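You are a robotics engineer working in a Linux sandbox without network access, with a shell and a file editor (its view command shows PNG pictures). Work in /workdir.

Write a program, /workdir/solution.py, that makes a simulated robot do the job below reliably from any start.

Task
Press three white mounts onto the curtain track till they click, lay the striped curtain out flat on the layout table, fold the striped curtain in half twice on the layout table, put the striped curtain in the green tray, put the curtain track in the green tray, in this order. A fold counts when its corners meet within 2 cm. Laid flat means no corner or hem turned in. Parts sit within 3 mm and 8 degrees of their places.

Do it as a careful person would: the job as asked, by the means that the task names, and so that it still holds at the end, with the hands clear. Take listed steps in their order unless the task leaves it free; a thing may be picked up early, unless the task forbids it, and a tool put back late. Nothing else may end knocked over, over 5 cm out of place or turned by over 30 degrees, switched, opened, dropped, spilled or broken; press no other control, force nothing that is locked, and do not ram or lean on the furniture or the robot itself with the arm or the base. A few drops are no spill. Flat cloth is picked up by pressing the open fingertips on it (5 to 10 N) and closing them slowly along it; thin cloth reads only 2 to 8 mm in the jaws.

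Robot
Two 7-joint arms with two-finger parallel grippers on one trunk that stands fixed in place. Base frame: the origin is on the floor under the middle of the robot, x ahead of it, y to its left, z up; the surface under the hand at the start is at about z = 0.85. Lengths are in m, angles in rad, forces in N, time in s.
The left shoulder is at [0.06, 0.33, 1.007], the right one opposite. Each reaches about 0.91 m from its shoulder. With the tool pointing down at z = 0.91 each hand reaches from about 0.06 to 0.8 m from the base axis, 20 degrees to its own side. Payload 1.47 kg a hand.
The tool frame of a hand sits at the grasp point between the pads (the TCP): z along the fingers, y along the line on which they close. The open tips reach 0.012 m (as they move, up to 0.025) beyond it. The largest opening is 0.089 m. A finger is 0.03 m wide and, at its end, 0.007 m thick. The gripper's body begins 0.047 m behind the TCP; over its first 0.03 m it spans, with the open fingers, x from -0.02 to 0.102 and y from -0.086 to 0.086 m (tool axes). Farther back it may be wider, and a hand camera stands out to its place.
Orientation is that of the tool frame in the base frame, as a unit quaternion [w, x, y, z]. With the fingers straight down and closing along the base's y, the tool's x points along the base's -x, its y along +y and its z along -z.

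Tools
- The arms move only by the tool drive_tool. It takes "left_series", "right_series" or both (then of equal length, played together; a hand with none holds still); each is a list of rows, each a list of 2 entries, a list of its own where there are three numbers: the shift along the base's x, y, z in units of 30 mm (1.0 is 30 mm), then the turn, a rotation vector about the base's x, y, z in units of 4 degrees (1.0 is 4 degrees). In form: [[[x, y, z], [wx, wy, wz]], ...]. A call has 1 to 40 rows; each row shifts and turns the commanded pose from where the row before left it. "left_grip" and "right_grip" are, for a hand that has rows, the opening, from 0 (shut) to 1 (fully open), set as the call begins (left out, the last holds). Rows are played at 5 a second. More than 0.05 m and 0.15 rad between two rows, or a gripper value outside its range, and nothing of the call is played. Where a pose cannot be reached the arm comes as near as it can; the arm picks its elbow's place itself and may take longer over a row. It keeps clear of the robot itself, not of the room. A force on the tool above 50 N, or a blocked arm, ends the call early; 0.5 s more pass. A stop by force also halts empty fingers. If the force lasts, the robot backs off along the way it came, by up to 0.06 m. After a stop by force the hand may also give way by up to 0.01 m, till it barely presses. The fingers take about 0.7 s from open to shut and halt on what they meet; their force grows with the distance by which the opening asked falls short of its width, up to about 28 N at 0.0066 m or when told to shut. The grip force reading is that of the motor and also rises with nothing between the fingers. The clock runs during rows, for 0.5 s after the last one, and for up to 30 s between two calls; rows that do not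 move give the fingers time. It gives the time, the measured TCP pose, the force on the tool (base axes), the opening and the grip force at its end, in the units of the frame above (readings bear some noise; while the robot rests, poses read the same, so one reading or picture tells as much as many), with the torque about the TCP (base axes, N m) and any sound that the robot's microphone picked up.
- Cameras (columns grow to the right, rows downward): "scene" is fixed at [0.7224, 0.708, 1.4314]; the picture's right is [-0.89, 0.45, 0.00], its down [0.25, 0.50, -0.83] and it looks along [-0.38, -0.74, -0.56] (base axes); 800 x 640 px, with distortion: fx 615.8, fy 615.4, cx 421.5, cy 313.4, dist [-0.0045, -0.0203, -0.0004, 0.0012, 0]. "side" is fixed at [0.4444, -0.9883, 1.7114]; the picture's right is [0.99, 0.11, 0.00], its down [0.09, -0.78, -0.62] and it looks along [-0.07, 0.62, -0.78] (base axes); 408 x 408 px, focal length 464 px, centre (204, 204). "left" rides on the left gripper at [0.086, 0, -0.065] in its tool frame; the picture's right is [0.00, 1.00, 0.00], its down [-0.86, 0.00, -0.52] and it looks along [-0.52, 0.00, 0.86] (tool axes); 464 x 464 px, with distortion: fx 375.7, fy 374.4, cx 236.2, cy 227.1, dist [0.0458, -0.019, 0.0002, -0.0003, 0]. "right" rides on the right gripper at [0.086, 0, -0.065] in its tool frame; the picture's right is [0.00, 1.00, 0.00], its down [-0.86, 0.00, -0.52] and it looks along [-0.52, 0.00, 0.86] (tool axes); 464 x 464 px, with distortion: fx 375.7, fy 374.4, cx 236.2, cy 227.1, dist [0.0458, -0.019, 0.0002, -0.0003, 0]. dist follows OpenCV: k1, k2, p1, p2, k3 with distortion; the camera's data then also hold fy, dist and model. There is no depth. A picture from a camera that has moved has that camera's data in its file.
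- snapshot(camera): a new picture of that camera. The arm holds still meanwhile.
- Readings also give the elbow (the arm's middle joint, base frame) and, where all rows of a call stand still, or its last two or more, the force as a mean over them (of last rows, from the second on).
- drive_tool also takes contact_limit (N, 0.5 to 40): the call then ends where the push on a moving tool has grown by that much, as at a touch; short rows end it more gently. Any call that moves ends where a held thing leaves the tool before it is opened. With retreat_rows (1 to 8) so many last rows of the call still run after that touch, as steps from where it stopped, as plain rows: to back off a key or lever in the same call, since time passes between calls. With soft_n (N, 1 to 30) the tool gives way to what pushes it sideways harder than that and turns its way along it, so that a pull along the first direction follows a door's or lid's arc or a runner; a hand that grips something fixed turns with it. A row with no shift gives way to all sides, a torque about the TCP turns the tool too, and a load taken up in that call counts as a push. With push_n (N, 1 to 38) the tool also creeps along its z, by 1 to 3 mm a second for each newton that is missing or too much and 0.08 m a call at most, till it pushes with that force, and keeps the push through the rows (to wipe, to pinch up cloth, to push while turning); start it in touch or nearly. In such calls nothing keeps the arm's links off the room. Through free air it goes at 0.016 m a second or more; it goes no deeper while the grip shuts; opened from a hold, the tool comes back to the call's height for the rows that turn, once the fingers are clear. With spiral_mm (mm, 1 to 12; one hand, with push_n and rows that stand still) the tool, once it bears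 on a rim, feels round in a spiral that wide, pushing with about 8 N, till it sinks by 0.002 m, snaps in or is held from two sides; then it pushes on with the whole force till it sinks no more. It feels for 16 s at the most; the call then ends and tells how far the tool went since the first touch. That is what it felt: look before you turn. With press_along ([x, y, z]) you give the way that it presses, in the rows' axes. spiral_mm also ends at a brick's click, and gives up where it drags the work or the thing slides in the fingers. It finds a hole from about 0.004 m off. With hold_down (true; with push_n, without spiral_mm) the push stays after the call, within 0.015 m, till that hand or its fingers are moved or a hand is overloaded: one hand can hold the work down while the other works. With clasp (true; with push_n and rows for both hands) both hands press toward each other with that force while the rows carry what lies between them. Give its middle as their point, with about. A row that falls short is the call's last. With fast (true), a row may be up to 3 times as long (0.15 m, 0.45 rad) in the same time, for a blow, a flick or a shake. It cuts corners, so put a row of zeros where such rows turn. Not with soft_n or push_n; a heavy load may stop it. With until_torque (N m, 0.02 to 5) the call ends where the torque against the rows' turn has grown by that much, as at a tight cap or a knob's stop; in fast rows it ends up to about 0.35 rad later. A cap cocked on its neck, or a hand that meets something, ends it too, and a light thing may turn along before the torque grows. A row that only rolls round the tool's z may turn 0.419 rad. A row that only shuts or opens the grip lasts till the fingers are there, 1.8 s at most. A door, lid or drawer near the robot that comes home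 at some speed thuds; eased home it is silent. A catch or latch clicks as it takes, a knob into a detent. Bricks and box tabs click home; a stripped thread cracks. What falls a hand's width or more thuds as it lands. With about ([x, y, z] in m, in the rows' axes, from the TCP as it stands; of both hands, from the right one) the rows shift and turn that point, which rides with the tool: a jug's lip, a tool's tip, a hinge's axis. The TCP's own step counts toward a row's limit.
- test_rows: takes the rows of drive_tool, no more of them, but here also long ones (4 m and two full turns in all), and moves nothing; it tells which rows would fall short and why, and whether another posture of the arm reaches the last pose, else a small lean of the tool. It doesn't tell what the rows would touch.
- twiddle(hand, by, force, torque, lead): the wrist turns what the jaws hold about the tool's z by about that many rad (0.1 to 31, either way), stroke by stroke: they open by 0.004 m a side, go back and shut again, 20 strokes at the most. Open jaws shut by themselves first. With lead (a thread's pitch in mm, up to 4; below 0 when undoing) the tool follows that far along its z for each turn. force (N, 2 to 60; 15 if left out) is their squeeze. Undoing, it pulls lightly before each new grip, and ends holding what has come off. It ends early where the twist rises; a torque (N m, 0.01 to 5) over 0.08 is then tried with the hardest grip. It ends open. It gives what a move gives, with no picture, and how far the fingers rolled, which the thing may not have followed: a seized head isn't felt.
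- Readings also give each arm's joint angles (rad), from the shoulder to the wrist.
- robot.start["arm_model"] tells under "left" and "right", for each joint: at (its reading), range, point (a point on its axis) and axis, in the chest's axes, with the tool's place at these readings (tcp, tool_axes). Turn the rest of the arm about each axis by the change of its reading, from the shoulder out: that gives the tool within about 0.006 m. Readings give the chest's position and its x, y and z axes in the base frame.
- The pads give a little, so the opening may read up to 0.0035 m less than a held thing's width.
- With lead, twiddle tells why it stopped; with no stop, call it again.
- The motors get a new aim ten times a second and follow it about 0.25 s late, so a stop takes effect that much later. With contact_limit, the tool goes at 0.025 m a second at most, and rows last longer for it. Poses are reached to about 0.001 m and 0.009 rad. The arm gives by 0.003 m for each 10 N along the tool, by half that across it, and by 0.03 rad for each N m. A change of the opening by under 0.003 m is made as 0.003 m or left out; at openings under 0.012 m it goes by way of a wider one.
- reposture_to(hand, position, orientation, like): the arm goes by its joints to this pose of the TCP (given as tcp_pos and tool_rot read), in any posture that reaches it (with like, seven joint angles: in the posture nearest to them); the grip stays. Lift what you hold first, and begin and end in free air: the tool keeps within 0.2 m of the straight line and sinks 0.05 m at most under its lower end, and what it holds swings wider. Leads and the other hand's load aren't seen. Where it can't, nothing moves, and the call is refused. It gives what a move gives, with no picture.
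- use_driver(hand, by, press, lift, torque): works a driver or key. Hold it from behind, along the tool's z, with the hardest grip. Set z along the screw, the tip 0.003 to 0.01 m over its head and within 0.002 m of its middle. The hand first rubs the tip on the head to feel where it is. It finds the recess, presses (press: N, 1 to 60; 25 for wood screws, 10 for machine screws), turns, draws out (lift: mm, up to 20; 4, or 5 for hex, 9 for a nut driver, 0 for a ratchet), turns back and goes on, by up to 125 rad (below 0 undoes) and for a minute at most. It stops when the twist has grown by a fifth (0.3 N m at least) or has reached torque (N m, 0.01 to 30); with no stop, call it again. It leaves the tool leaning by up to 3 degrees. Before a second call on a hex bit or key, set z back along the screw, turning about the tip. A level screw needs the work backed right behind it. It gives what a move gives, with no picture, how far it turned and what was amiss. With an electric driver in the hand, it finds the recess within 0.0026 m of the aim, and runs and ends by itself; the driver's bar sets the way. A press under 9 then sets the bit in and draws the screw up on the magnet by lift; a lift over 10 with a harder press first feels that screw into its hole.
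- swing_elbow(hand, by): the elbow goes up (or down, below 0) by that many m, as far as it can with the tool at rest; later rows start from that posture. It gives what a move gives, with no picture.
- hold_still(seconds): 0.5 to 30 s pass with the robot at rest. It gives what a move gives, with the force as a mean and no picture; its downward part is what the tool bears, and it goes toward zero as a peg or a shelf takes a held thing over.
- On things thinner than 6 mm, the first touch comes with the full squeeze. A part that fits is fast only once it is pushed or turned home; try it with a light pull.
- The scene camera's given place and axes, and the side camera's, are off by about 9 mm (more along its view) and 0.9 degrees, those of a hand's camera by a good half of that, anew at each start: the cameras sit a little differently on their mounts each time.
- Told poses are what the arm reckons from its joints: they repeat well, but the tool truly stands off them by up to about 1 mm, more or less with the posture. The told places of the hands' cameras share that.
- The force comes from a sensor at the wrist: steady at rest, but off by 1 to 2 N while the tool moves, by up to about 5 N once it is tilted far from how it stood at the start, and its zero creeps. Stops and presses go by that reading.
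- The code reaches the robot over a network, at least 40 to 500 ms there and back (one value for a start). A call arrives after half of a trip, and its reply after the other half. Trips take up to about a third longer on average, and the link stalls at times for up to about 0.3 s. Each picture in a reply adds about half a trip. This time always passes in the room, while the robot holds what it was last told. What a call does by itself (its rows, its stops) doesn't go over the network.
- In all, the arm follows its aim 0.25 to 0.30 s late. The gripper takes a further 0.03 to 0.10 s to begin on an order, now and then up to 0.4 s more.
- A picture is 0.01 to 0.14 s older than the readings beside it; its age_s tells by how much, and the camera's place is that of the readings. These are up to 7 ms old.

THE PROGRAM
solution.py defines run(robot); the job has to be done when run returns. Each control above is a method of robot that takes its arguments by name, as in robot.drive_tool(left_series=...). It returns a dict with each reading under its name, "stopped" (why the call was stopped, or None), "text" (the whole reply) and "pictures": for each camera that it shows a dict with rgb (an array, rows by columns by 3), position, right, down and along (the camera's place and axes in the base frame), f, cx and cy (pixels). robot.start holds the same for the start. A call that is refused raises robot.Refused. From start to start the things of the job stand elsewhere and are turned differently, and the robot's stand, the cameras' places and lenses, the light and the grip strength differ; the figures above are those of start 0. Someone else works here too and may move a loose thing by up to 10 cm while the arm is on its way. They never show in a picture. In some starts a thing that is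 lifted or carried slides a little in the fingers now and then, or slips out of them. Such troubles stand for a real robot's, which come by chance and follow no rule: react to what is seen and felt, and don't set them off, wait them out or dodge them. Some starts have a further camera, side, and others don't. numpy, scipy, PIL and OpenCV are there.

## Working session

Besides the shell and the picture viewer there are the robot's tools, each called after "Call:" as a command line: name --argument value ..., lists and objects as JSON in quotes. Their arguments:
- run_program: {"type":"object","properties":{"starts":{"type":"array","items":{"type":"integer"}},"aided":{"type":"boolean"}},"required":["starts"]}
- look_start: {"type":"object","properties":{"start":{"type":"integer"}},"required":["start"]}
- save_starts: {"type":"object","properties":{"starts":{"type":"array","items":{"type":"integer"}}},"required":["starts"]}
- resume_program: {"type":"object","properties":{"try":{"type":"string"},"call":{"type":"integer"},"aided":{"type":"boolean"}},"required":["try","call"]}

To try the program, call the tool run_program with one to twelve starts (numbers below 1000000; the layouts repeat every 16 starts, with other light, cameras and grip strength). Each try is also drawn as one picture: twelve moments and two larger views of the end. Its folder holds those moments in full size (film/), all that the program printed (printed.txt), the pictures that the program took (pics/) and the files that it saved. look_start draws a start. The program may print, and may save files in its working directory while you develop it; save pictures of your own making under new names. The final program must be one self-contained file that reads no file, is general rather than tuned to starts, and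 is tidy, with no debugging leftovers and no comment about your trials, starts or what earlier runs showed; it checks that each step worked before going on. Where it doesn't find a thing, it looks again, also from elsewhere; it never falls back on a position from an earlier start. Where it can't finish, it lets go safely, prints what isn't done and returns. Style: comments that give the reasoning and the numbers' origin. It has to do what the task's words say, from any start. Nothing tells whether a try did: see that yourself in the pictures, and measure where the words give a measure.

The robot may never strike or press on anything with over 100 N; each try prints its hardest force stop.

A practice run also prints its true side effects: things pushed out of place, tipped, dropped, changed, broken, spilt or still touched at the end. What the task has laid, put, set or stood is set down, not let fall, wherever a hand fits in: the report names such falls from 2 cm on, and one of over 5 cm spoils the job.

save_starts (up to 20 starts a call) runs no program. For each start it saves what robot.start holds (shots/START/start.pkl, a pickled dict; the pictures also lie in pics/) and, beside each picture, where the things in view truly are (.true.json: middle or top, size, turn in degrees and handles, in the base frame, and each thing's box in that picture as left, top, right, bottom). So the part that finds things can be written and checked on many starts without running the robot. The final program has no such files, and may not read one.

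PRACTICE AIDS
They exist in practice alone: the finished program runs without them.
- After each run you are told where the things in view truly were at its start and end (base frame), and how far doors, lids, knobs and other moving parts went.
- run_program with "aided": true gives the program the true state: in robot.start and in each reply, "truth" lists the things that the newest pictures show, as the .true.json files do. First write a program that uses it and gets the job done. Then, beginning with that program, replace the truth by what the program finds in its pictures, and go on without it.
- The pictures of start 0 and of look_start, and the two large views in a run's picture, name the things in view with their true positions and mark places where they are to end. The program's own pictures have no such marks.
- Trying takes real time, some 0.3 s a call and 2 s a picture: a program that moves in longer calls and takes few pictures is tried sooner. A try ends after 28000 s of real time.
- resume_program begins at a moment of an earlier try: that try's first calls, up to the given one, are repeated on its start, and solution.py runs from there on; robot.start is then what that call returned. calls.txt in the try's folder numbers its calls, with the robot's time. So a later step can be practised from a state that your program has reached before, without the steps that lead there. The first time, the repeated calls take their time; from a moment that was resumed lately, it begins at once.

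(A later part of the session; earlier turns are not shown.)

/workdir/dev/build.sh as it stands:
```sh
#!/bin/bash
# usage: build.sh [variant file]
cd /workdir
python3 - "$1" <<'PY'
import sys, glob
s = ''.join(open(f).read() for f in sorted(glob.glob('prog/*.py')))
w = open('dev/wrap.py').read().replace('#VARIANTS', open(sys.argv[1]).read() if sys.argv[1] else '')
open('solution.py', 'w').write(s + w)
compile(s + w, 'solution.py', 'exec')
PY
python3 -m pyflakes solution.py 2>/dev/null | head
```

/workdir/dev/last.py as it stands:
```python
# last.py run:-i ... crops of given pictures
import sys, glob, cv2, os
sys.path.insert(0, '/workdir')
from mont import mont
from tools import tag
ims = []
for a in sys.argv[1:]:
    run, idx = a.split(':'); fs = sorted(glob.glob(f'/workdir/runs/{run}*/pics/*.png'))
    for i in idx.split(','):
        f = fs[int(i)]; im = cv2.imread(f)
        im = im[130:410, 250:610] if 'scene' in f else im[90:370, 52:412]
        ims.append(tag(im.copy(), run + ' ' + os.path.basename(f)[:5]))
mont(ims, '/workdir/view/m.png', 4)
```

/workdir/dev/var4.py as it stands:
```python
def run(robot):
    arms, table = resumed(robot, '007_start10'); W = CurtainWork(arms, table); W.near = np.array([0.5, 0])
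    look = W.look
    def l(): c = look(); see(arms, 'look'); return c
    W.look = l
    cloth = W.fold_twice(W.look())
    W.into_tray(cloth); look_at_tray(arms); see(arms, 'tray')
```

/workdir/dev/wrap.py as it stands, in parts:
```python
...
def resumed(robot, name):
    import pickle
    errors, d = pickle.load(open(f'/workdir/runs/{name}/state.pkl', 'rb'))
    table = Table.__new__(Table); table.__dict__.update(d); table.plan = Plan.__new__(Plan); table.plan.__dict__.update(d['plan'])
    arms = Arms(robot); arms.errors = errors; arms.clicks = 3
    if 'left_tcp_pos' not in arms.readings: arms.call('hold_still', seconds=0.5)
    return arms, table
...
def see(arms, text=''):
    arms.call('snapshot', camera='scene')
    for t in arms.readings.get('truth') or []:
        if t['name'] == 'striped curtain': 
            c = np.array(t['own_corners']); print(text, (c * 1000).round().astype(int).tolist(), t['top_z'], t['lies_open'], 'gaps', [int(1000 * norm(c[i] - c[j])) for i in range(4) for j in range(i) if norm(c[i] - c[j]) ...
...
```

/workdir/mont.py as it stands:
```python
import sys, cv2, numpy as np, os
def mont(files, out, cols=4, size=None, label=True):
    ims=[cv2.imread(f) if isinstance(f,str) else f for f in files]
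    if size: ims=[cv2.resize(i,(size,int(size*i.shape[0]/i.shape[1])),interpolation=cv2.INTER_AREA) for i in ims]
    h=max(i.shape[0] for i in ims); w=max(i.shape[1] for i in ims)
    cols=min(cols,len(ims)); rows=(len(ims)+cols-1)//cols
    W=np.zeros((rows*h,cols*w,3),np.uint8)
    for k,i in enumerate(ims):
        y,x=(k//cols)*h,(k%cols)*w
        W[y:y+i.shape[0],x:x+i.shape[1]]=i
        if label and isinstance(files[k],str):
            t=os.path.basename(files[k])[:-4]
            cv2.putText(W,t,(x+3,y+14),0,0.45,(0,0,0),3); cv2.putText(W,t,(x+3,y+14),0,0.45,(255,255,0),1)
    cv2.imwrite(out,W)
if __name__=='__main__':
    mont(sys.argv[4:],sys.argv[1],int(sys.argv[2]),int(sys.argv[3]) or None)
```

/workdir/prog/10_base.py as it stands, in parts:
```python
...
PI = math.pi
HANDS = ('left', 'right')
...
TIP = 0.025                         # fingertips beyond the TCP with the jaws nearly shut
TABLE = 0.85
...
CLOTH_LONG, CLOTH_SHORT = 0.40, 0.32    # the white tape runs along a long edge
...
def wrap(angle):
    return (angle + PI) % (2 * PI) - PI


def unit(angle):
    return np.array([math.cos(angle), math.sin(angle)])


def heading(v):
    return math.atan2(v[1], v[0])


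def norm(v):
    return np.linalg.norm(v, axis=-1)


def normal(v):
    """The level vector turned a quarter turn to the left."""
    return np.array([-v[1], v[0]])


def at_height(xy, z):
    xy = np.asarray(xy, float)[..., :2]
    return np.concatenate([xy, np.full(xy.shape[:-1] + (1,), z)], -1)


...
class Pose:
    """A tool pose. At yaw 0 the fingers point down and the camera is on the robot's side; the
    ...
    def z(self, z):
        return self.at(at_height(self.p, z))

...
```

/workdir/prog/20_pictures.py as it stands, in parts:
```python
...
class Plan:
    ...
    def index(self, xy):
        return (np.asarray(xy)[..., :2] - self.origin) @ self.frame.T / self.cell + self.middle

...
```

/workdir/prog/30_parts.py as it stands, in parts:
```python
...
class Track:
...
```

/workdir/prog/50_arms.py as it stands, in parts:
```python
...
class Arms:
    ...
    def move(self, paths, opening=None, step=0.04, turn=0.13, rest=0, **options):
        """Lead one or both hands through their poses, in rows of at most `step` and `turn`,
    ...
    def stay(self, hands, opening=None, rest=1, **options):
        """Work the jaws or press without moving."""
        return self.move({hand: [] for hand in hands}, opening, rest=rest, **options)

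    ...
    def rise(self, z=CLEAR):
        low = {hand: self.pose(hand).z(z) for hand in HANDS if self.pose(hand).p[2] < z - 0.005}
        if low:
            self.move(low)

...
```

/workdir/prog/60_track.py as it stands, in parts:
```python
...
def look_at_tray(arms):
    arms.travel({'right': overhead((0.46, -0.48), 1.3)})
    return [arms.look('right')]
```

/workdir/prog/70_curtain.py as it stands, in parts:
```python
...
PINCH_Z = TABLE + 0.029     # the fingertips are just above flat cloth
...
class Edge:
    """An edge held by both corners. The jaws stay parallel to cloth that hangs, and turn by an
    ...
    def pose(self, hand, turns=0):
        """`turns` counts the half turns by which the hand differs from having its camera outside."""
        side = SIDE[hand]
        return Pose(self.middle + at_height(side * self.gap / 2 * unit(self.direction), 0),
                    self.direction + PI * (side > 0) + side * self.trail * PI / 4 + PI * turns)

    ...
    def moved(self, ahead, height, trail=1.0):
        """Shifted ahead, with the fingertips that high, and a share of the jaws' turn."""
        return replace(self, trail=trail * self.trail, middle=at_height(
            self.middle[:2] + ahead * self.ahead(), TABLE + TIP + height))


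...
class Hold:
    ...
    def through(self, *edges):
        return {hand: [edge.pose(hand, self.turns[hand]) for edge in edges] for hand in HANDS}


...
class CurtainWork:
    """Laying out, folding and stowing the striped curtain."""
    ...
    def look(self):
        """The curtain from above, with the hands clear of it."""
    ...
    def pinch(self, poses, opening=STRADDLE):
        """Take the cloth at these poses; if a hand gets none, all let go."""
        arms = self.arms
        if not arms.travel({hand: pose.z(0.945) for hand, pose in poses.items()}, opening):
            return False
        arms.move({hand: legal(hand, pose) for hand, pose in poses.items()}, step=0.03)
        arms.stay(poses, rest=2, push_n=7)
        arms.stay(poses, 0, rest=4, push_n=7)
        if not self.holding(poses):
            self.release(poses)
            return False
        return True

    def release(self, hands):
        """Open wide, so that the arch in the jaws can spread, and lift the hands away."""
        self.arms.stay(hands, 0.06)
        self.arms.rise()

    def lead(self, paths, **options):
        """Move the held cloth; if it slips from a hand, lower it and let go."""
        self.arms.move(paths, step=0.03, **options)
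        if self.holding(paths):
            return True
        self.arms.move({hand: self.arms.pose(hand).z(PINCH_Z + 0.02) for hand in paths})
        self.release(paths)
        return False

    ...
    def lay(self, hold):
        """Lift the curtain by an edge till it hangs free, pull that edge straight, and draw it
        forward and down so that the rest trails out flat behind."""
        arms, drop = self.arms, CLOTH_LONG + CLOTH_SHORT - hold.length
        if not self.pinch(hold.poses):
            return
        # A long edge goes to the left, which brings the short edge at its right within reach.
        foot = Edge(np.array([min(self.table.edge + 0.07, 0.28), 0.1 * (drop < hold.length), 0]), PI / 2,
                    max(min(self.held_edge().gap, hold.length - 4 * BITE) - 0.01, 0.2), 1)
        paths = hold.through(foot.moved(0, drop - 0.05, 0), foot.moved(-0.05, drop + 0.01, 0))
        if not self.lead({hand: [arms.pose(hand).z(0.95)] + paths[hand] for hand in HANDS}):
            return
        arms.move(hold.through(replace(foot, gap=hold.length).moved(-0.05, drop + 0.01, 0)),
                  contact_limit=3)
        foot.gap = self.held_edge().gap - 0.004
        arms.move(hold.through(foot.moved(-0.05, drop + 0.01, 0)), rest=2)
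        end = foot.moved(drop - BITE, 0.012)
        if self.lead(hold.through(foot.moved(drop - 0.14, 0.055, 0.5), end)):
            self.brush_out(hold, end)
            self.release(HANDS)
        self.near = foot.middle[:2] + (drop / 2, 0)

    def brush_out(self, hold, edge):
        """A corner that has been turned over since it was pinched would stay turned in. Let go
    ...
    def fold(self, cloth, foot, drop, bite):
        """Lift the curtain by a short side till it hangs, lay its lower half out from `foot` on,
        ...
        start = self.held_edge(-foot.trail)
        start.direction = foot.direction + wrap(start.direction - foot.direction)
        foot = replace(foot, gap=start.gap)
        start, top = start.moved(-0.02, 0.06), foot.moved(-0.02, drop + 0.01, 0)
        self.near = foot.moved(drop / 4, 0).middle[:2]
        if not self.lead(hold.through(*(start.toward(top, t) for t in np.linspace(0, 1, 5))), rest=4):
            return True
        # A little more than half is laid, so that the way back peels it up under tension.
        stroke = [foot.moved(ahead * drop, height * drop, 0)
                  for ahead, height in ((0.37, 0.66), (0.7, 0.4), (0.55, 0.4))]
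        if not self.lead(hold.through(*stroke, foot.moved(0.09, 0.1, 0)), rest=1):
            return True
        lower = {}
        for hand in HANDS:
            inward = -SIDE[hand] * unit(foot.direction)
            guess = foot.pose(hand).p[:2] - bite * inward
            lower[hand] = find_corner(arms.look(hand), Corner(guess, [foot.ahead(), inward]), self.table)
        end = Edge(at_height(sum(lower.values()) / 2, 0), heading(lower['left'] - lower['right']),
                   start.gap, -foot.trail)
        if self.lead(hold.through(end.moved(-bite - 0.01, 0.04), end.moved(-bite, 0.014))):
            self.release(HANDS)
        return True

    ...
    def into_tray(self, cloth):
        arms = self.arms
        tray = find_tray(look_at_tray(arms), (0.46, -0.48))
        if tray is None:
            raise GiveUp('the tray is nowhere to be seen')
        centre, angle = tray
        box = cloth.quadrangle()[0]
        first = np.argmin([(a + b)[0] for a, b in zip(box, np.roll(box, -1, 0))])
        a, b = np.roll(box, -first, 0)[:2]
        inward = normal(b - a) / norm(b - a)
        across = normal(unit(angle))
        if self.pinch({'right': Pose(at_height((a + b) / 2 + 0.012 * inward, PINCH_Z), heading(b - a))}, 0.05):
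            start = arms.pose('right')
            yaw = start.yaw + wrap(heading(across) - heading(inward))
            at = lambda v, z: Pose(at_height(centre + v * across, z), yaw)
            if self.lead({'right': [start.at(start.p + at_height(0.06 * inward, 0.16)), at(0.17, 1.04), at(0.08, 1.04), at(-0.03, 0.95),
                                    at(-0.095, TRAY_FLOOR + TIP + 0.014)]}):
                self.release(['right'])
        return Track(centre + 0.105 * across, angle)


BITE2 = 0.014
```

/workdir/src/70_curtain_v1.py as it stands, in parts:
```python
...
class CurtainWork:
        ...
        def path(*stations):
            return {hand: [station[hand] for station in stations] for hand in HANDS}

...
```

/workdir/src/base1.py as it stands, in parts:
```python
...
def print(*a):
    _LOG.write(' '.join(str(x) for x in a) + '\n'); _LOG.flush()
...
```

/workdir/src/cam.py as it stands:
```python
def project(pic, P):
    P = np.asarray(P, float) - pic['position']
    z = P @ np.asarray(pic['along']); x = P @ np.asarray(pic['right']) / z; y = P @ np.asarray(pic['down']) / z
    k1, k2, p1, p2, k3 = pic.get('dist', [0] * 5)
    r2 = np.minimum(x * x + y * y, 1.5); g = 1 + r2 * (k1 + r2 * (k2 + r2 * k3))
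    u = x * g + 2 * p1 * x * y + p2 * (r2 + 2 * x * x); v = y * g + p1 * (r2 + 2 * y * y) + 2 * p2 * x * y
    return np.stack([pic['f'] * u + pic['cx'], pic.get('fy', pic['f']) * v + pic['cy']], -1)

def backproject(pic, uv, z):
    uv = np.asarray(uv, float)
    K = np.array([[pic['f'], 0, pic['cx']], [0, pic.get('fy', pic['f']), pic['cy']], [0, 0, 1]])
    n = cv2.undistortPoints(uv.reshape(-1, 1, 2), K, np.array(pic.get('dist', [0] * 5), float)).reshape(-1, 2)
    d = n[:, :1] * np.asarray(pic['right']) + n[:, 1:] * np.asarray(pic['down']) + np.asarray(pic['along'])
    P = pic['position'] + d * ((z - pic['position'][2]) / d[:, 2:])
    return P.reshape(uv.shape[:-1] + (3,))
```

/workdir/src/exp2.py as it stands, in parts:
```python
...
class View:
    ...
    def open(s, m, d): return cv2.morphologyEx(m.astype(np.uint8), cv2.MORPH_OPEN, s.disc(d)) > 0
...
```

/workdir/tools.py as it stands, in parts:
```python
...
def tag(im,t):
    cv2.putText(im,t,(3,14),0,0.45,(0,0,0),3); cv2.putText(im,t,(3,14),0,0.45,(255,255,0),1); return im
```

```bash
cd /workdir; python3 dev/ls.py 025_start10 -a -c | cut -c1-230 | head -60; ls runs/025_start10/pics | grep png; python3 dev/last.py 025:2,3,4,5,6,7,8,9
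```

```text
 [1 drive l2 r2 {fast: True g: 1.0 g: 1.0} t=203]
    T curtain [[.691 .159 .851] [.285 .147 .851] [.283 -.179 .853] [.686 -.165 .851]] top .863 open .96
 [2 snaps {camera: left} t=203]
2 < cloth flaw inf rag .005 box [[.279 -.179] [.689 -.164] [.692 .161] [.284 .149]] corners [([.283 -.18] 0 ([.287 .15] None]
 [3 snaps {camera: scene} t=203]
3 > fold .4 .01
3 > pinch {left: [.2939 .1389 .879 ] yaw=3.9349  right: [ .2892 -.1686 .879 ] yaw=-3.9165 } .04
 [4 drive l7 r7 {fast: True g: .45 g: .45} t=206]
 [5 drive l2 r2 {} t=207] | l [.295 .1386 .9457] F[.4 .3 -.1] w.04 gf.1 | r [.2895 -.1686 .9455] F[.0 -.6 .3] w.04 gf.2
 [6 drive l3 r3 {} t=208] | l [.2934 .1389 .8789] F[.5 .5 -.3] w.04 gf.1 | r [.2891 -.1689 .879] F[-.4 -.5 .0] w.04 gf.1
 [7 drive l2 r2 {push_n: 7} t=209] | l [.2938 .1384 .8751] F[.1 .6 4.4] w.04 gf.1 | r [.2899 -.1685 .8755] F[-.4 -.8 3.7] w.0404 gf.1
 [8 drive l4 r4 {push_n: 7 g: .0 g: .0} t=211] | l [.2945 .1371 .8758] F[-.5 -2.9 7.3] w.002 gf27.8 | r [.2911 -.167 .8761] F[-.2 .7 7.2] w.0016 gf27.9
    T curtain [[.68 .16 .851] [.294 .137 .85] [.293 -.169 .851] [.681 -.167 .851]] top .861 open .96
 [9 drive l21 r21 {} t=216] | l [.2872 .1361 1.2819] F[2.0 -4.6 -.3] w.002 gf28.2 | r [.3895 -.149 1.2814] F[-1.9 4.3 .0] w.0016 gf28.0
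    T curtain [[.265 .154 .88] [.287 .135 1.257] [.39 -.151 1.256] [.387 -.15 .877]] top 1.267 open .07
 [10 drive l22 r22 {} t=220] | l [.5718 .2362 1.0351] F[1.5 -4.3 -.1] w.002 gf28.0 | r [.6564 -.0539 1.0499] F[-1.3 4.1 -.5] w.0016 gf28.0
    T curtain [[.297 .165 .861] [.572 .235 1.01] [.657 -.056 1.024] [.404 -.146 .863]] top 1.032 open .68
 [11 snaps {camera: left} t=220]
11 < find_corner [.3044 .1522]
 [12 snaps {camera: right} t=220]
12 < find_corner [ .4156 -.1522]
 [13 drive l11 r11 {} t=223] | l [.3185 .1494 .8901] F[1.5 -2.8 -.3] w.002 gf28.1 | r [.4226 -.1402 .8898] F[-1.3 2.8 .2] w.0016 gf27.8
    T curtain [[.294 .164 .858] [.318 .149 .865] [.425 -.141 .865] [.404 -.147 .863]] top .875 open .5
 [14 drive l1 r1 {g: .67 g: .67} t=224] | l [.3179 .1504 .8892] F[.3 -.1 -.3] w.0601 gf.1 | r [.423 -.1425 .8897] F[-.3 -.4 .0] w.0595 gf.0
    T curtain [[.294 .164 .858] [.312 .142 .852] [.423 -.152 .853] [.404 -.147 .863]] top .867 open .5
 [15 drive l2 r2 {} t=225]
15 < fold True
 [16 drive l7 r7 {fast: True g: 1.0 g: 1.0} t=227]
 [17 snaps {camera: left} t=227]
17 < cloth flaw inf rag .012 box [[.405 -.161] [.595 -.09] [.484 .228] [.292 .162]] corners [([.295 .16] None]
 [18 snaps {camera: scene} t=227]
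18 > fold .32 .014
18 > pinch {left: [ .5771 -.0814 .879 ] yaw=4.2743  right: [ .4136 -.1426 .879 ] yaw=-3.5797 } .048
 [19 drive l8 r8 {fast: True g: .54 g: .54} t=230]
 [20 drive l2 r2 {} t=231] | l [.5773 -.0807 .944] F[.2 .1 -.1] w.0484 gf.1 | r [.4136 -.1432 .9452] F[-.2 -.4 -.2] w.048 gf.1
 [21 drive l3 r3 {} t=232] | l [.5769 -.082 .8797] F[-.1 .1 .0] w.0484 gf.0 | r [.4138 -.1421 .879] F[.0 -.1 .2] w.048 gf.0
    T curtain [[.294 .164 .858] [.312 .142 .852] [.42 -.154 .854] [.403 -.147 .863]] top .867 open .5
 [22 drive l2 r2 {push_n: 7} t=233] | l [.5773 -.0818 .8747] F[.3 .1 2.1] w.0484 gf.0 | r [.4145 -.1418 .875] F[-.8 -.6 3.9] w.048 gf.3
    T curtain [[.294 .164 .858] [.312 .142 .852] [.414 -.156 .852] [.404 -.147 .863]] top .867 open .5
 [23 drive l4 r4 {push_n: 7 g: .0 g: .0} t=239] | l [.5742 -.0843 .8763] F[-4.6 -.9 7.7] w.0023 gf1.2 | r [.4166 -.1411 .8768] F[2.2 .0 7.6] w.002 gf27.8
    T curtain [[.306 .152 .859] [.323 .13 .852] [.426 -.145 .852] [.409 -.137 .862]] top .87 open .49
 [24 drive l1 r1 {g: .67 g: .67} t=242] | l [.5733 -.0843 .8758] F[.5 -.1 -.2] w.0601 gf.0 | r [.4168 -.141 .8773] F[-.2 -.4 .2] w.0595 gf.1
    T curtain [[.306 .152 .859] [.323 .13 .852] [.415 -.14 .851] [.405 -.126 .86]] top .879 open .47
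 [25 drive l3 r3 {} t=243]
    T curtain [[.306 .152 .859] [.323 .13 .852] [.415 -.151 .853] [.405 -.144 .86]] top .869 open .49
25 < pinch False
25 < fold False
 [26 drive l8 r8 {fast: True g: 1.0 g: 1.0} t=245]
 [27 snaps {camera: left} t=245]
27 < cloth flaw inf rag .017 box [[.413 -.163] [.601 -.097] [.499 .218] [.305 .15]] corners [([.406 -.152] 0 ([.306 .148] None]
 [28 snaps {camera: scene} t=245]
28 > into_tray
 [29 drive l8 r8 {fast: True g: 1.0 g: 1.0} t=248]
 [30 snaps {camera: right} t=248]
30 < find_tray ([ .484 -.48 ] .0
30 > pinch {right: [ .3701 -.0025 .879 ] yaw=-1.2396 } .05
 [31 drive l10 r10 {fast: True g: .56 g: .56} t=251]
 [32 drive r2 {} t=253] | r [.3698 -.0023 .9453] F[-.2 -.1 .0] w.0497 gf.0
 [33 drive r3 {} t=254] | r [.3692 -.0024 .8788] F[-.4 -.6 .0] w.0497 gf.0
 [34 drive r2 {push_n: 7} t=255] | r [.3697 -.0023 .8746] F[-.4 -1.0 3.6] w.0501 gf.6
171_left.png
173_left.png
174_scene.png
183_left.png
184_right.png
190_left.png
191_scene.png
201_left.png
202_scene.png
204_right.png
215_right.png
216_scene.png
```

View /workdir/view/m.png

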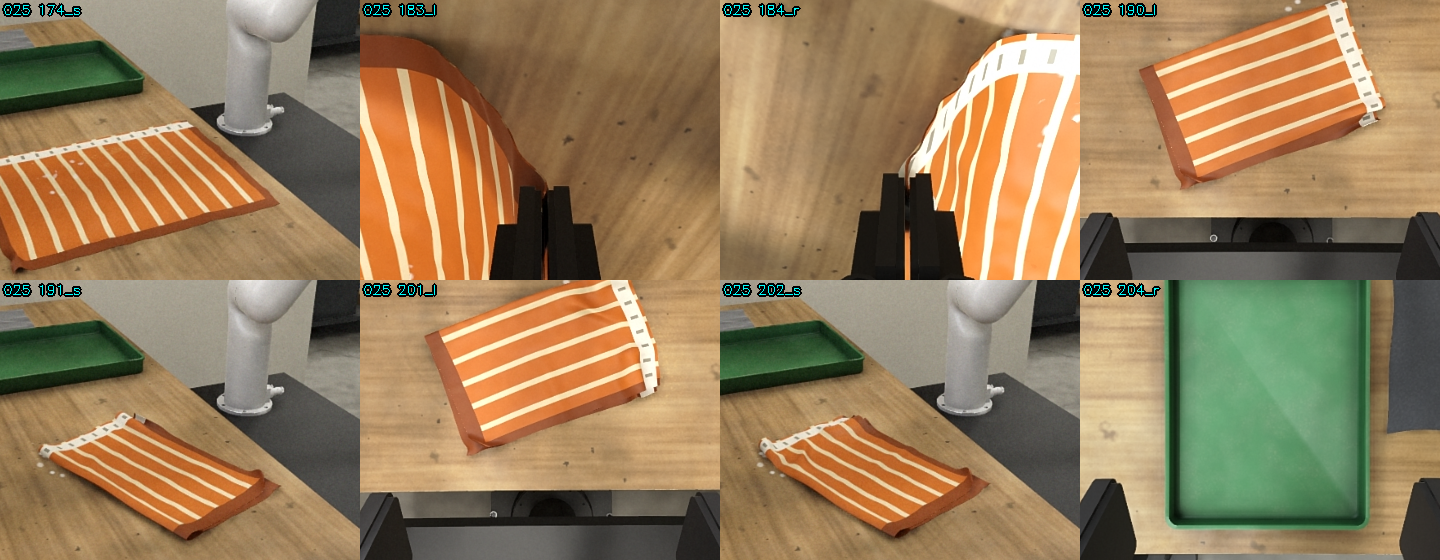

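```bash
cd /workdir; python3 - <<'E'
s=open('/workdir/prog/70_curtain.py').read()
s=s.replace('''        arms.stay(poses, 0, rest=4, push_n=7)
''','''        arms.stay(poses, 0, rest=2, push_n=7)
        arms.stay(poses, 0, rest=3)     # the squeeze can come late
''')
s=s.replace('''        stroke = [foot.moved(ahead * drop, height * drop, 0)
                  for ahead, height in ((0.37, 0.66), (0.7, 0.4), (0.55, 0.4))]
        if not self.lead(hold.through(*stroke, foot.moved(0.09, 0.1, 0)), rest=1):
            return True
''','''        out = foot.moved(0.35 * drop, 0.66 * drop, 0), foot.moved(0.64 * drop, 0.34 * drop, 0)
        back = foot.moved(0.45 * drop, 0.36 * drop, 0), foot.moved(0.08, 0.1, 0)
        if not (self.lead(hold.through(*out)) and self.lead(hold.through(*back), rest=1)):
            return True
''')
s=s.replace("                   start.gap, -foot.trail)","                   start.gap - 0.005, -foot.trail)")
open('/workdir/prog/70_curtain.py','w').write(s)
E
dev/build.sh dev/var4.py
```

```text
(no output)
```

Call:
resume_program --try "007_start10" --call 142 --aided true

```text
start 10: the program ran to its end; ended at 280 s after 51 calls; force stops 0; side effects: none; picture: runs/026_start10/film.png
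truly, at the start (base frame, m): curtain track middle [0.658, -0.145, 0.86], turned -166.0 degrees; track mount middle [0.698, 0.057, 0.861], turned -150.0 degrees; track mount middle [0.616, 0.248, 0.861], turned 143.0 degrees; track mount middle [0.574, -0.012, 0.861], turned -86.0 degrees; striped curtain middle [0.457, 0.256, 0.868], its own corners [[0.441, 0.374, 0.851], [0.349, 0.249, 0.851], [0.572, 0.192, 0.851], [0.522, 0.348, 0.851]], 26% lying open; layout table top [0.54, -0.1, 0.85], turned -90.0 degrees; green tray top [0.485, -0.48, 0.854], turned -90.0 degrees
truly, at the end (base frame, m): curtain track middle [0.74, -0.405, 0.86], turned -90.0 degrees; track mount middle [0.739, -0.29, 0.873], turned -120.0 degrees; track mount middle [0.74, -0.52, 0.873], turned 159.0 degrees; track mount middle [0.74, -0.405, 0.873], turned 64.0 degrees; striped curtain middle [0.463, -0.462, 0.864], its own corners [[0.442, -0.347, 0.918], [0.524, -0.441, 0.856], [0.53, -0.42, 0.858], [0.442, -0.35, 0.903]], 27% lying open; layout table top [0.54, -0.1, 0.85], turned -90.0 degrees; green tray top [0.485, -0.484, 0.854], turned -90.0 degrees; van curtain middle [0.48, 0.649, 0.851], its own corners [[0.317, 0.859, 0.851], [0.317, 0.455, 0.851], [0.635, 0.447, 0.851], [0.634, 0.849, 0.851]], 100% lying open; kit tray middle [0.485, -0.484, 0.867], turned -90.0 degrees
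look [[691, 159, 851], [285, 147, 851], [283, -179, 853], [686, -165, 851]] 0.863 0.96 gaps []
look [[284, 161, 855], [289, 151, 853], [405, -149, 857], [394, -148, 856]] 0.869 0.49 gaps [11, 11]
look [[494, -77, 851], [448, -65, 851], [497, -75, 856], [484, -64, 853]] 0.883 0.26 gaps [47, 6, 50, 16, 36, 17]
tray [[442, -347, 918], [524, -441, 856], [530, -420, 858], [442, -350, 903]] 0.918 0.27 gaps [21, 15]
```

```bash
cd /workdir; python3 dev/ls.py 026_start10 11 38 -a -c | cut -c1-200 | grep -v "fast: True"; ls runs/026_start10/pics | grep png | tr '\n' ' '; python3 - <<'E'
import cv2, glob, sys
sys.path.insert(0,'/workdir')
from mont import mont
from tools import tag
fs=sorted(glob.glob('/workdir/runs/026_start10/pics/*.png'))[3:]
ims=[]
for f in fs:
    im=cv2.imread(f); im=cv2.resize(im[100:400,230:630],(400,300)) if 'scene' in f else cv2.resize(im[:348],(400,300))
    ims.append(tag(im,f.split('/')[-1][:5]))
mont(ims[:8]+ims[9:],'/workdir/view/m.png',4)
E
```

```text
 [11 drive l14 r14 {} t=220] | l [.5496 .2293 1.0128] F[1.6 -3.3 .1] w.002 gf27.5 | r [.6527 -.055 1.0133] F[-1.6 3.2 .8] w.0016 gf27.8
    T curtain [[.29 .164 .861] [.546 .228 .983] [.653 -.057 .988] [.402 -.146 .863]] top .996 open .67
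 [12 drive l8 r8 {} t=222] | l [.3833 .1722 .9753] F[2.2 -5.3 -.3] w.002 gf27.9 | r [.4872 -.1145 .9732] F[-1.9 5.1 .1] w.0016 gf28.3
    T curtain [[.29 .163 .86] [.38 .171 .946] [.487 -.116 .948] [.402 -.146 .863]] top .959 open .49
 [13 snaps {camera: left} t=222]
13 < find_corner [.2851 .1623]
 [14 snaps {camera: right} t=222]
14 < find_corner [ .3974 -.1506]
 [15 drive l8 r8 {} t=225] | l [.3 .151 .8877] F[.7 -.7 -.4] w.002 gf28.1 | r [.403 -.1349 .8893] F[-.4 .6 -.1] w.0016 gf27.6
    T curtain [[.286 .162 .858] [.296 .153 .858] [.405 -.136 .864] [.395 -.147 .857]] top .872 open .49
 [16 drive l1 r1 {g: .67 g: .67} t=226] | l [.2997 .1514 .8873] F[.2 .4 -.1] w.0601 gf.0 | r [.4028 -.1355 .8887] F[-.2 -.4 -.1] w.0595 gf.1
    T curtain [[.284 .161 .855] [.289 .151 .853] [.405 -.149 .857] [.394 -.148 .856]] top .869 open .49
 [17 drive l2 r2 {} t=227]
17 < fold True
 [19 snaps {camera: left} t=229]
19 < cloth flaw inf rag .008 box [[.394 -.156] [.582 -.088] [.469 .233] [.278 .156]] corners [([.288 .161] None]
 [20 snaps {camera: scene} t=229]
20 > fold .32 .014
20 > pinch {left: [ .5642 -.0799 .879 ] yaw=4.2674  right: [ .402 -.138 .879] yaw=-3.5770 } .048
 [22 drive l2 r2 {} t=233] | l [.5645 -.0803 .945] F[.3 .0 -.1] w.0484 gf.0 | r [.4021 -.1386 .9448] F[-.3 -.5 .2] w.048 gf.1
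 [23 drive l3 r3 {} t=234] | l [.5644 -.0804 .8796] F[.2 .3 .1] w.0484 gf.0 | r [.4025 -.1379 .8792] F[-.3 -.4 .2] w.048 gf.1
    T curtain [[.284 .161 .856] [.289 .151 .853] [.396 -.151 .852] [.393 -.148 .851]] top .865 open .5
 [24 drive l2 r2 {push_n: 7} t=235] | l [.5648 -.0796 .8747] F[-.1 -.7 2.5] w.0484 gf.3 | r [.4029 -.1376 .8752] F[-.4 -.7 2.8] w.048 gf.0
    T curtain [[.284 .161 .855] [.289 .151 .853] [.391 -.152 .851] [.393 -.148 .852]] top .866 open .5
 [25 drive l2 r2 {push_n: 7 g: .0 g: .0} t=237] | l [.5626 -.0823 .8764] F[-3.3 -1.7 6.2] w.002 gf27.8 | r [.4057 -.1363 .8767] F[3.4 1.4 6.4] w.002 gf28.0
    T curtain [[.291 .151 .856] [.295 .141 .852] [.407 -.136 .855] [.407 -.137 .85]] top .871 open .49
 [26 drive l3 r3 {g: .0 g: .0} t=238] | l [.5626 -.0823 .8764] F[-3.2 -1.8 6.2] w.002 gf28.3 | r [.4057 -.1363 .8767] F[3.4 1.5 6.5] w.002 gf27.8
 [27 drive l23 r23 {} t=243] | l [.4907 .083 1.2007] F[.4 -4.4 -.4] w.002 gf28.2 | r [.4856 -.0823 1.2012] F[-.1 3.9 -.1] w.002 gf28.2
    T curtain [[.487 -.079 .867] [.494 -.082 .882] [.486 -.078 1.18] [.486 -.077 1.174]] top 1.196 open .05
 [28 drive l11 r11 {} t=246] | l [.2668 .0833 .9849] F[.6 -5.7 -.1] w.002 gf27.6 | r [.266 -.0831 .9841] F[-.1 5.2 .0] w.002 gf28.1
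    T curtain [[.492 -.077 .851] [.448 -.066 .858] [.265 -.079 .963] [.266 -.078 .957]] top .98 open .33
 [29 drive l7 r7 {} t=248] | l [.3892 .0836 .9749] F[.3 -4.9 -.1] w.002 gf27.7 | r [.3891 -.0827 .9745] F[-.4 4.3 .0] w.002 gf28.1
    T curtain [[.492 -.077 .851] [.449 -.066 .859] [.389 -.078 .953] [.389 -.077 .948]] top .97 open .27
 [30 snaps {camera: left} t=248]
30 < find_corner [.4756 .1169]
 [31 snaps {camera: right} t=248]
31 < find_corner [ .489 -.0819]
 [32 drive l8 r8 {} t=251] | l [.4637 .0981 .8882] F[.2 .0 .5] w.002 gf28.0 | r [.474 -.066 .8885] F[-.2 -.4 .4] w.002 gf28.0
    T curtain [[.494 -.078 .851] [.448 -.065 .851] [.475 -.063 .867] [.476 -.063 .862]] top .883 open .26
 [33 drive l1 r1 {g: .67 g: .67} t=252] | l [.4634 .0983 .888] F[.3 .1 -.1] w.0601 gf.0 | r [.4741 -.0662 .8883] F[-.2 -.5 .0] w.0605 gf.1
    T curtain [[.494 -.077 .851] [.448 -.065 .851] [.497 -.075 .856] [.484 -.064 .853]] top .883 open .26
 [34 drive l2 r2 {} t=253]
34 < fold True
 [36 snaps {camera: left} t=256]
36 < cloth flaw inf rag .006 box [[.318 -.09] [.501 -.086] [.481 .119] [.321 .12]] corners [([.501 -.079] 0]
 [37 snaps {camera: scene} t=256]
37 > into_tray
171_left.png 173_left.png 174_scene.png 185_left.png 186_right.png 192_left.png 193_scene.png 204_left.png 205_right.png 210_left.png 211_scene.png 213_right.png 225_right.png 226_scene.png 
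```

View /workdir/view/m.png

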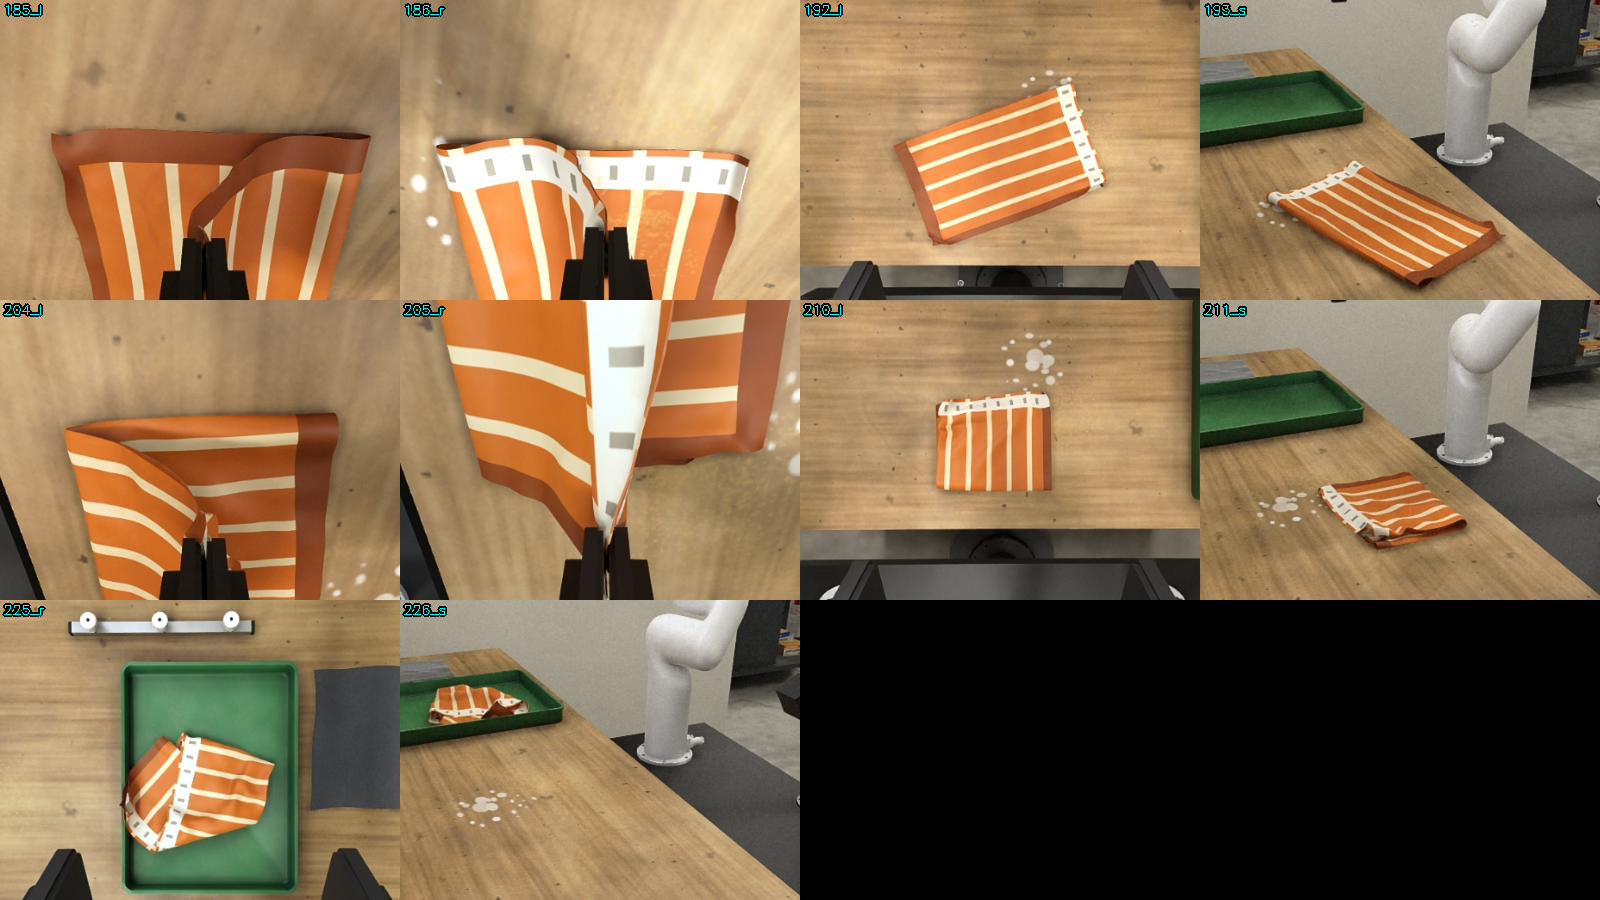

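```bash
cd /workdir; python3 - <<'E'
s=open('/workdir/prog/70_curtain.py').read()
s=s.replace('''    def lead(self, paths, **options):''','''    def pat(self, poses):
        """Press with shut fingertips where the cloth was pinched, for it keeps the arch."""
        self.arms.stay(poses, 0)
        self.arms.move({hand: pose.z(PINCH_Z + 0.002) for hand, pose in poses.items()}, step=0.02)
        self.arms.stay(poses, rest=4, push_n=6)
        self.arms.rise()

    def lead(self, paths, **options):''')
s=s.replace('''            self.release(HANDS)
        return True
''','''            self.release(HANDS)
            self.pat({hand: self.arms.pose(hand) for hand in HANDS})
        return True
''')
i=s.index("        across = normal(unit(angle))\n"); j=s.index("        return Track(centre + 0.105")
s=s[:i]+'''        across = normal(unit(angle))
        if self.pinch({'right': Pose(at_height((a + b) / 2 + 0.012 * inward, PINCH_Z), heading(b - a))}, 0.05):
            start = arms.pose('right')
            end = centre - 0.1 * across
            # A curve that sets out sideways and comes in square to the tray's side.
            knots = [start.p[:2], start.p[:2] - 0.03 * inward - 0.1 * across, centre + 0.36 * across, centre + 0.14 * across]
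            points = [(1 - t) ** 3 * knots[0] + 3 * t * (1 - t) ** 2 * knots[1] + 3 * t * t * (1 - t) * knots[2] + t ** 3 * knots[3]
                      for t in np.linspace(0, 1, 12)][1:] + list(np.linspace(knots[3], end, 9))[1:]
            path, axle, yaw = [], start.p[:2] + 0.1 * inward, start.yaw
            for xy in points:
                axle = xy + 0.1 * (axle - xy) / norm(axle - xy)
                yaw = start.yaw + wrap(heading(axle - xy) - heading(inward))
                height = np.interp((xy - centre) @ across, [-0.1, 0.03, 0.1, 0.17, 0.24], [0.02, 0.055, 0.085, 0.085, 0.02])
                path.append(Pose(at_height(xy, TABLE + TIP + height), yaw))
            for k in range(0, len(path), 4):
                arms.move({'right': path[k:k + 4]}, step=0.03); see(arms, 'tow')
            self.release(['right'])
'''+s[j:]
s=s.replace('''        out = foot.moved(0.35 * drop''','''        out = foot.moved(0, drop - 0.025, 0), foot.moved(0.05, drop - 0.04, 0), foot.moved(0.35 * drop''')
open('/workdir/prog/70_curtain.py','w').write(s)
E
cat > dev/pm.py <<'E'
# pm.py run first [last] [cols]: montage of a run's pictures
import cv2, glob, sys
sys.path.insert(0,'/workdir')
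from mont import mont
from tools import tag
fs=sorted(glob.glob(f'/workdir/runs/{sys.argv[1]}*/pics/*.png'))
if len(sys.argv) < 3: print([(i, f.split('/')[-1][:5]) for i, f in enumerate(fs)]); sys.exit()
ims=[]
for i in sys.argv[2].split(','):
    f=fs[int(i)]; im=cv2.imread(f); im=cv2.resize(im[90:345,200:540],(360,270)) if 'scene' in f else cv2.resize(im[:348],(360,270))
    ims.append(tag(im,f.split('/')[-1][:5]))
mont(ims,'/workdir/view/m.png',4)
E
dev/build.sh dev/var4.py
```

```text
(no output)
```

Call:
resume_program --try "007_start10" --call 142 --aided true

```text
start 10: the program ran to its end; ended at 285 s after 59 calls; force stops 0; side effects: none; picture: runs/027_start10/film.png
truly, at the start (base frame, m): curtain track middle [0.658, -0.145, 0.86], turned -166.0 degrees; track mount middle [0.698, 0.057, 0.861], turned -150.0 degrees; track mount middle [0.616, 0.248, 0.861], turned 143.0 degrees; track mount middle [0.574, -0.012, 0.861], turned -86.0 degrees; striped curtain middle [0.457, 0.256, 0.868], its own corners [[0.441, 0.374, 0.851], [0.349, 0.249, 0.851], [0.572, 0.192, 0.851], [0.522, 0.348, 0.851]], 26% lying open; layout table top [0.54, -0.1, 0.85], turned -90.0 degrees; green tray top [0.485, -0.48, 0.854], turned -90.0 degrees
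truly, at the end (base frame, m): curtain track middle [0.74, -0.405, 0.86], turned -90.0 degrees; track mount middle [0.739, -0.29, 0.873], turned -120.0 degrees; track mount middle [0.74, -0.52, 0.873], turned 159.0 degrees; track mount middle [0.74, -0.405, 0.873], turned 64.0 degrees; striped curtain middle [0.454, -0.406, 0.866], its own corners [[0.344, -0.216, 0.851], [0.403, -0.481, 0.855], [0.417, -0.504, 0.861], [0.419, -0.345, 0.861]], 46% lying open; layout table top [0.54, -0.1, 0.85], turned -90.0 degrees; green tray top [0.485, -0.488, 0.854], turned -90.0 degrees; van curtain middle [0.48, 0.649, 0.851], its own corners [[0.317, 0.859, 0.851], [0.317, 0.455, 0.851], [0.635, 0.447, 0.851], [0.634, 0.849, 0.851]], 100% lying open; kit tray middle [0.485, -0.488, 0.867], turned -90.0 degrees
look [[691, 159, 851], [285, 147, 851], [283, -179, 853], [686, -165, 851]] 0.863 0.96 gaps []
look [[285, 159, 853], [283, 153, 853], [408, -149, 852], [397, -150, 854]] 0.865 0.5 gaps [6, 11]
look [[295, 154, 854], [293, 146, 854], [405, -156, 858], [408, -141, 856]] 0.868 0.49 gaps [8, 15]
tow [[239, 90, 854], [237, -31, 844], [405, -190, 860], [406, -176, 858]] 0.878 0.48 gaps [14]
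tow [[241, 91, 854], [304, -232, 851], [414, -210, 851], [412, -194, 852]] 0.883 0.47 gaps [16]
tow [[280, -35, 851], [363, -334, 861], [448, -339, 851], [414, -280, 860]] 0.947 0.48 gaps [85, 74, 68]
tow [[316, -126, 851], [405, -400, 866], [434, -408, 861], [411, -338, 859]] 0.907 0.47 gaps [30, 62, 73]
tow [[342, -210, 851], [404, -475, 855], [417, -496, 861], [415, -337, 860]] 0.898 0.45 gaps [25]
tray [[344, -216, 851], [403, -481, 855], [417, -504, 861], [419, -345, 861]] 0.898 0.46 gaps [27]
```

```bash
cd /workdir; python3 dev/ls.py 027_start10 21 36 -a -c | cut -c1-200 | grep -v "fast: True"; python3 dev/pm.py 027;
```

```text
 [21 drive l3 r3 {} t=234] | l [.3014 .1508 .9609] F[.0 -.1 -.1] w.0 gf22.7 | r [.404 -.1362 .9616] F[-.1 -.4 .0] w.0 gf22.5
    T curtain [[.285 .159 .853] [.283 .153 .853] [.408 -.149 .852] [.397 -.15 .854]] top .865 open .5
21 < fold True
 [23 snaps {camera: left} t=236]
23 < cloth flaw inf rag .007 box [[.394 -.155] [.585 -.09] [.471 .231] [.278 .154]] corners [([.399 -.153] 0 ([.283 .156] None]
 [24 snaps {camera: scene} t=236]
24 > fold .32 .014
24 > pinch {left: [ .567  -.0809 .879 ] yaw=4.2624  right: [ .4026 -.1371 .879 ] yaw=-3.5828 } .048
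 [26 drive l2 r2 {} t=240] | l [.5672 -.0808 .9446] F[.3 .2 -.4] w.0476 gf.0 | r [.4031 -.1376 .945] F[-.1 -.6 -.2] w.048 gf.1
 [27 drive l3 r3 {} t=241] | l [.5665 -.0814 .8799] F[.2 -.2 -.1] w.0476 gf.1 | r [.4017 -.1368 .8791] F[-.5 -.4 .0] w.048 gf.0
 [28 drive l2 r2 {push_n: 7} t=242] | l [.5668 -.0808 .8746] F[.1 .4 2.2] w.0476 gf.9 | r [.4023 -.1363 .875] F[-.8 -.7 3.0] w.0484 gf.4
    T curtain [[.285 .159 .854] [.283 .153 .854] [.402 -.151 .855] [.397 -.15 .855]] top .867 open .5
 [29 drive l2 r2 {push_n: 7 g: .0 g: .0} t=248] | l [.565 -.0838 .8763] F[-4.3 -.5 6.6] w.0036 gf1.6 | r [.4046 -.1355 .8769] F[2.6 1.4 7.0] w.002 gf28.2
    T curtain [[.295 .154 .854] [.293 .145 .853] [.416 -.141 .86] [.41 -.137 .851]] top .871 open .48
 [30 drive l3 r3 {g: .0 g: .0} t=249] | l [.565 -.0838 .8763] F[-4.2 -.5 6.7] w.0036 gf1.9 | r [.4046 -.1355 .8769] F[2.6 1.4 7.0] w.002 gf28.0
 [31 drive l1 r1 {g: .67 g: .67} t=251] | l [.5639 -.0845 .8773] F[.4 .1 .1] w.0601 gf.0 | r [.4048 -.1355 .8773] F[-.1 -.3 .0] w.0601 gf.0
    T curtain [[.295 .154 .854] [.293 .146 .854] [.405 -.156 .858] [.408 -.141 .856]] top .868 open .49
 [32 drive l3 r3 {} t=253] | r [.4016 -.137 .9595] F[-.4 -.3 .1] w.0601 gf.1
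32 < pinch False
32 < fold False
 [33 drive r1 {} t=254] | l [.5667 -.0809 .9596] F[.4 .3 -.2] w.0601 gf.0
 [35 snaps {camera: left} t=256]
35 < cloth flaw inf rag .008 box [[.393 -.162] [.585 -.097] [.485 .218] [.288 .149]] corners [([.399 -.157] 0 ([.293 .15] None]
 [36 snaps {camera: scene} t=256]
36 > into_tray
[(0, '171_l'), (1, '173_l'), (2, '174_s'), (3, '185_l'), (4, '186_r'), (5, '196_l'), (6, '197_s'), (7, '209_l'), (8, '210_s'), (9, '212_r'), (10, '221_s'), (11, '223_s'), (12, '225_s'), (13, '227_s'), (14, '229_s'), (15, '233_r'), (16, '234_s')]
```

```bash
cd /workdir; python3 - <<'E'
s=open('/workdir/prog/70_curtain.py').read()
s=s.replace('''        arms.stay(poses, 0, rest=2, push_n=7)
        arms.stay(poses, 0, rest=3)     # the squeeze can come late
''','''        arms.stay(poses, 0.013, rest=2, push_n=7)
        arms.stay(poses, 0, rest=3)     # under the push, the jaws may halt before they squeeze
''')
open('/workdir/prog/70_curtain.py','w').write(s)
E
cat > dev/var5.py <<'E'
def run(robot):
    arms, table = resumed(robot, '007_start10'); W = CurtainWork(arms, table); W.near = np.array([0.45, 0])
    if not W.fold(W.look(), Edge(np.array([0.47, 0, 0]), PI / 2, 0, -1), CLOTH_SHORT, BITE2): return
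    cloth = W.look(); see(arms, 'look')
    W.into_tray(cloth); look_at_tray(arms); see(arms, 'tray')
E
dev/build.sh dev/var5.py; grep -n "^16[3-7] " runs/027_start10/calls.txt
```

```text
163:163 233.6 s drive_tool
164:164 235.7 s drive_tool
165:165 235.8 s snapshot
166:166 236.2 s snapshot
167:167 238.6 s drive_tool
```

Call:
resume_program --try "027_start10" --call 166 --aided true

```text
start 10: the program ran to its end; ended at 255 s after 10 calls; force stops 0; side effects: none; picture: runs/028_start10/film.png
truly, at the start (base frame, m): curtain track middle [0.658, -0.145, 0.86], turned -166.0 degrees; track mount middle [0.698, 0.057, 0.861], turned -150.0 degrees; track mount middle [0.616, 0.248, 0.861], turned 143.0 degrees; track mount middle [0.574, -0.012, 0.861], turned -86.0 degrees; striped curtain middle [0.457, 0.256, 0.868], its own corners [[0.441, 0.374, 0.851], [0.349, 0.249, 0.851], [0.572, 0.192, 0.851], [0.522, 0.348, 0.851]], 26% lying open; layout table top [0.54, -0.1, 0.85], turned -90.0 degrees; green tray top [0.485, -0.48, 0.854], turned -90.0 degrees
truly, at the end (base frame, m): curtain track middle [0.74, -0.405, 0.86], turned -90.0 degrees; track mount middle [0.739, -0.29, 0.873], turned -120.0 degrees; track mount middle [0.74, -0.52, 0.873], turned 159.0 degrees; track mount middle [0.74, -0.405, 0.873], turned 64.0 degrees; striped curtain middle [0.441, 0.027, 0.852], its own corners [[0.296, 0.153, 0.854], [0.294, 0.143, 0.853], [0.409, -0.146, 0.86], [0.413, -0.142, 0.859]], 48% lying open; layout table top [0.54, -0.1, 0.85], turned -90.0 degrees; green tray top [0.485, -0.48, 0.854], turned -90.0 degrees; kit tray middle [0.485, -0.48, 0.867], turned -90.0 degrees; fabric swatch middle [0.95, -0.038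, 0.852], its own corners [[0.85, 0.011, 0.851], [0.851, 0.011, 0.854], [1.05, 0.006, 0.853], [1.049, 0.008, 0.851]], 52% lying open; fabric swatch middle [0.95, -0.278, 0.852], its own corners [[0.85, -0.229, 0.851], [0.851, -0.229, 0.854], [1.05, -0.234, 0.853], [1.049, -0.232, 0.851]], 51% lying open
```

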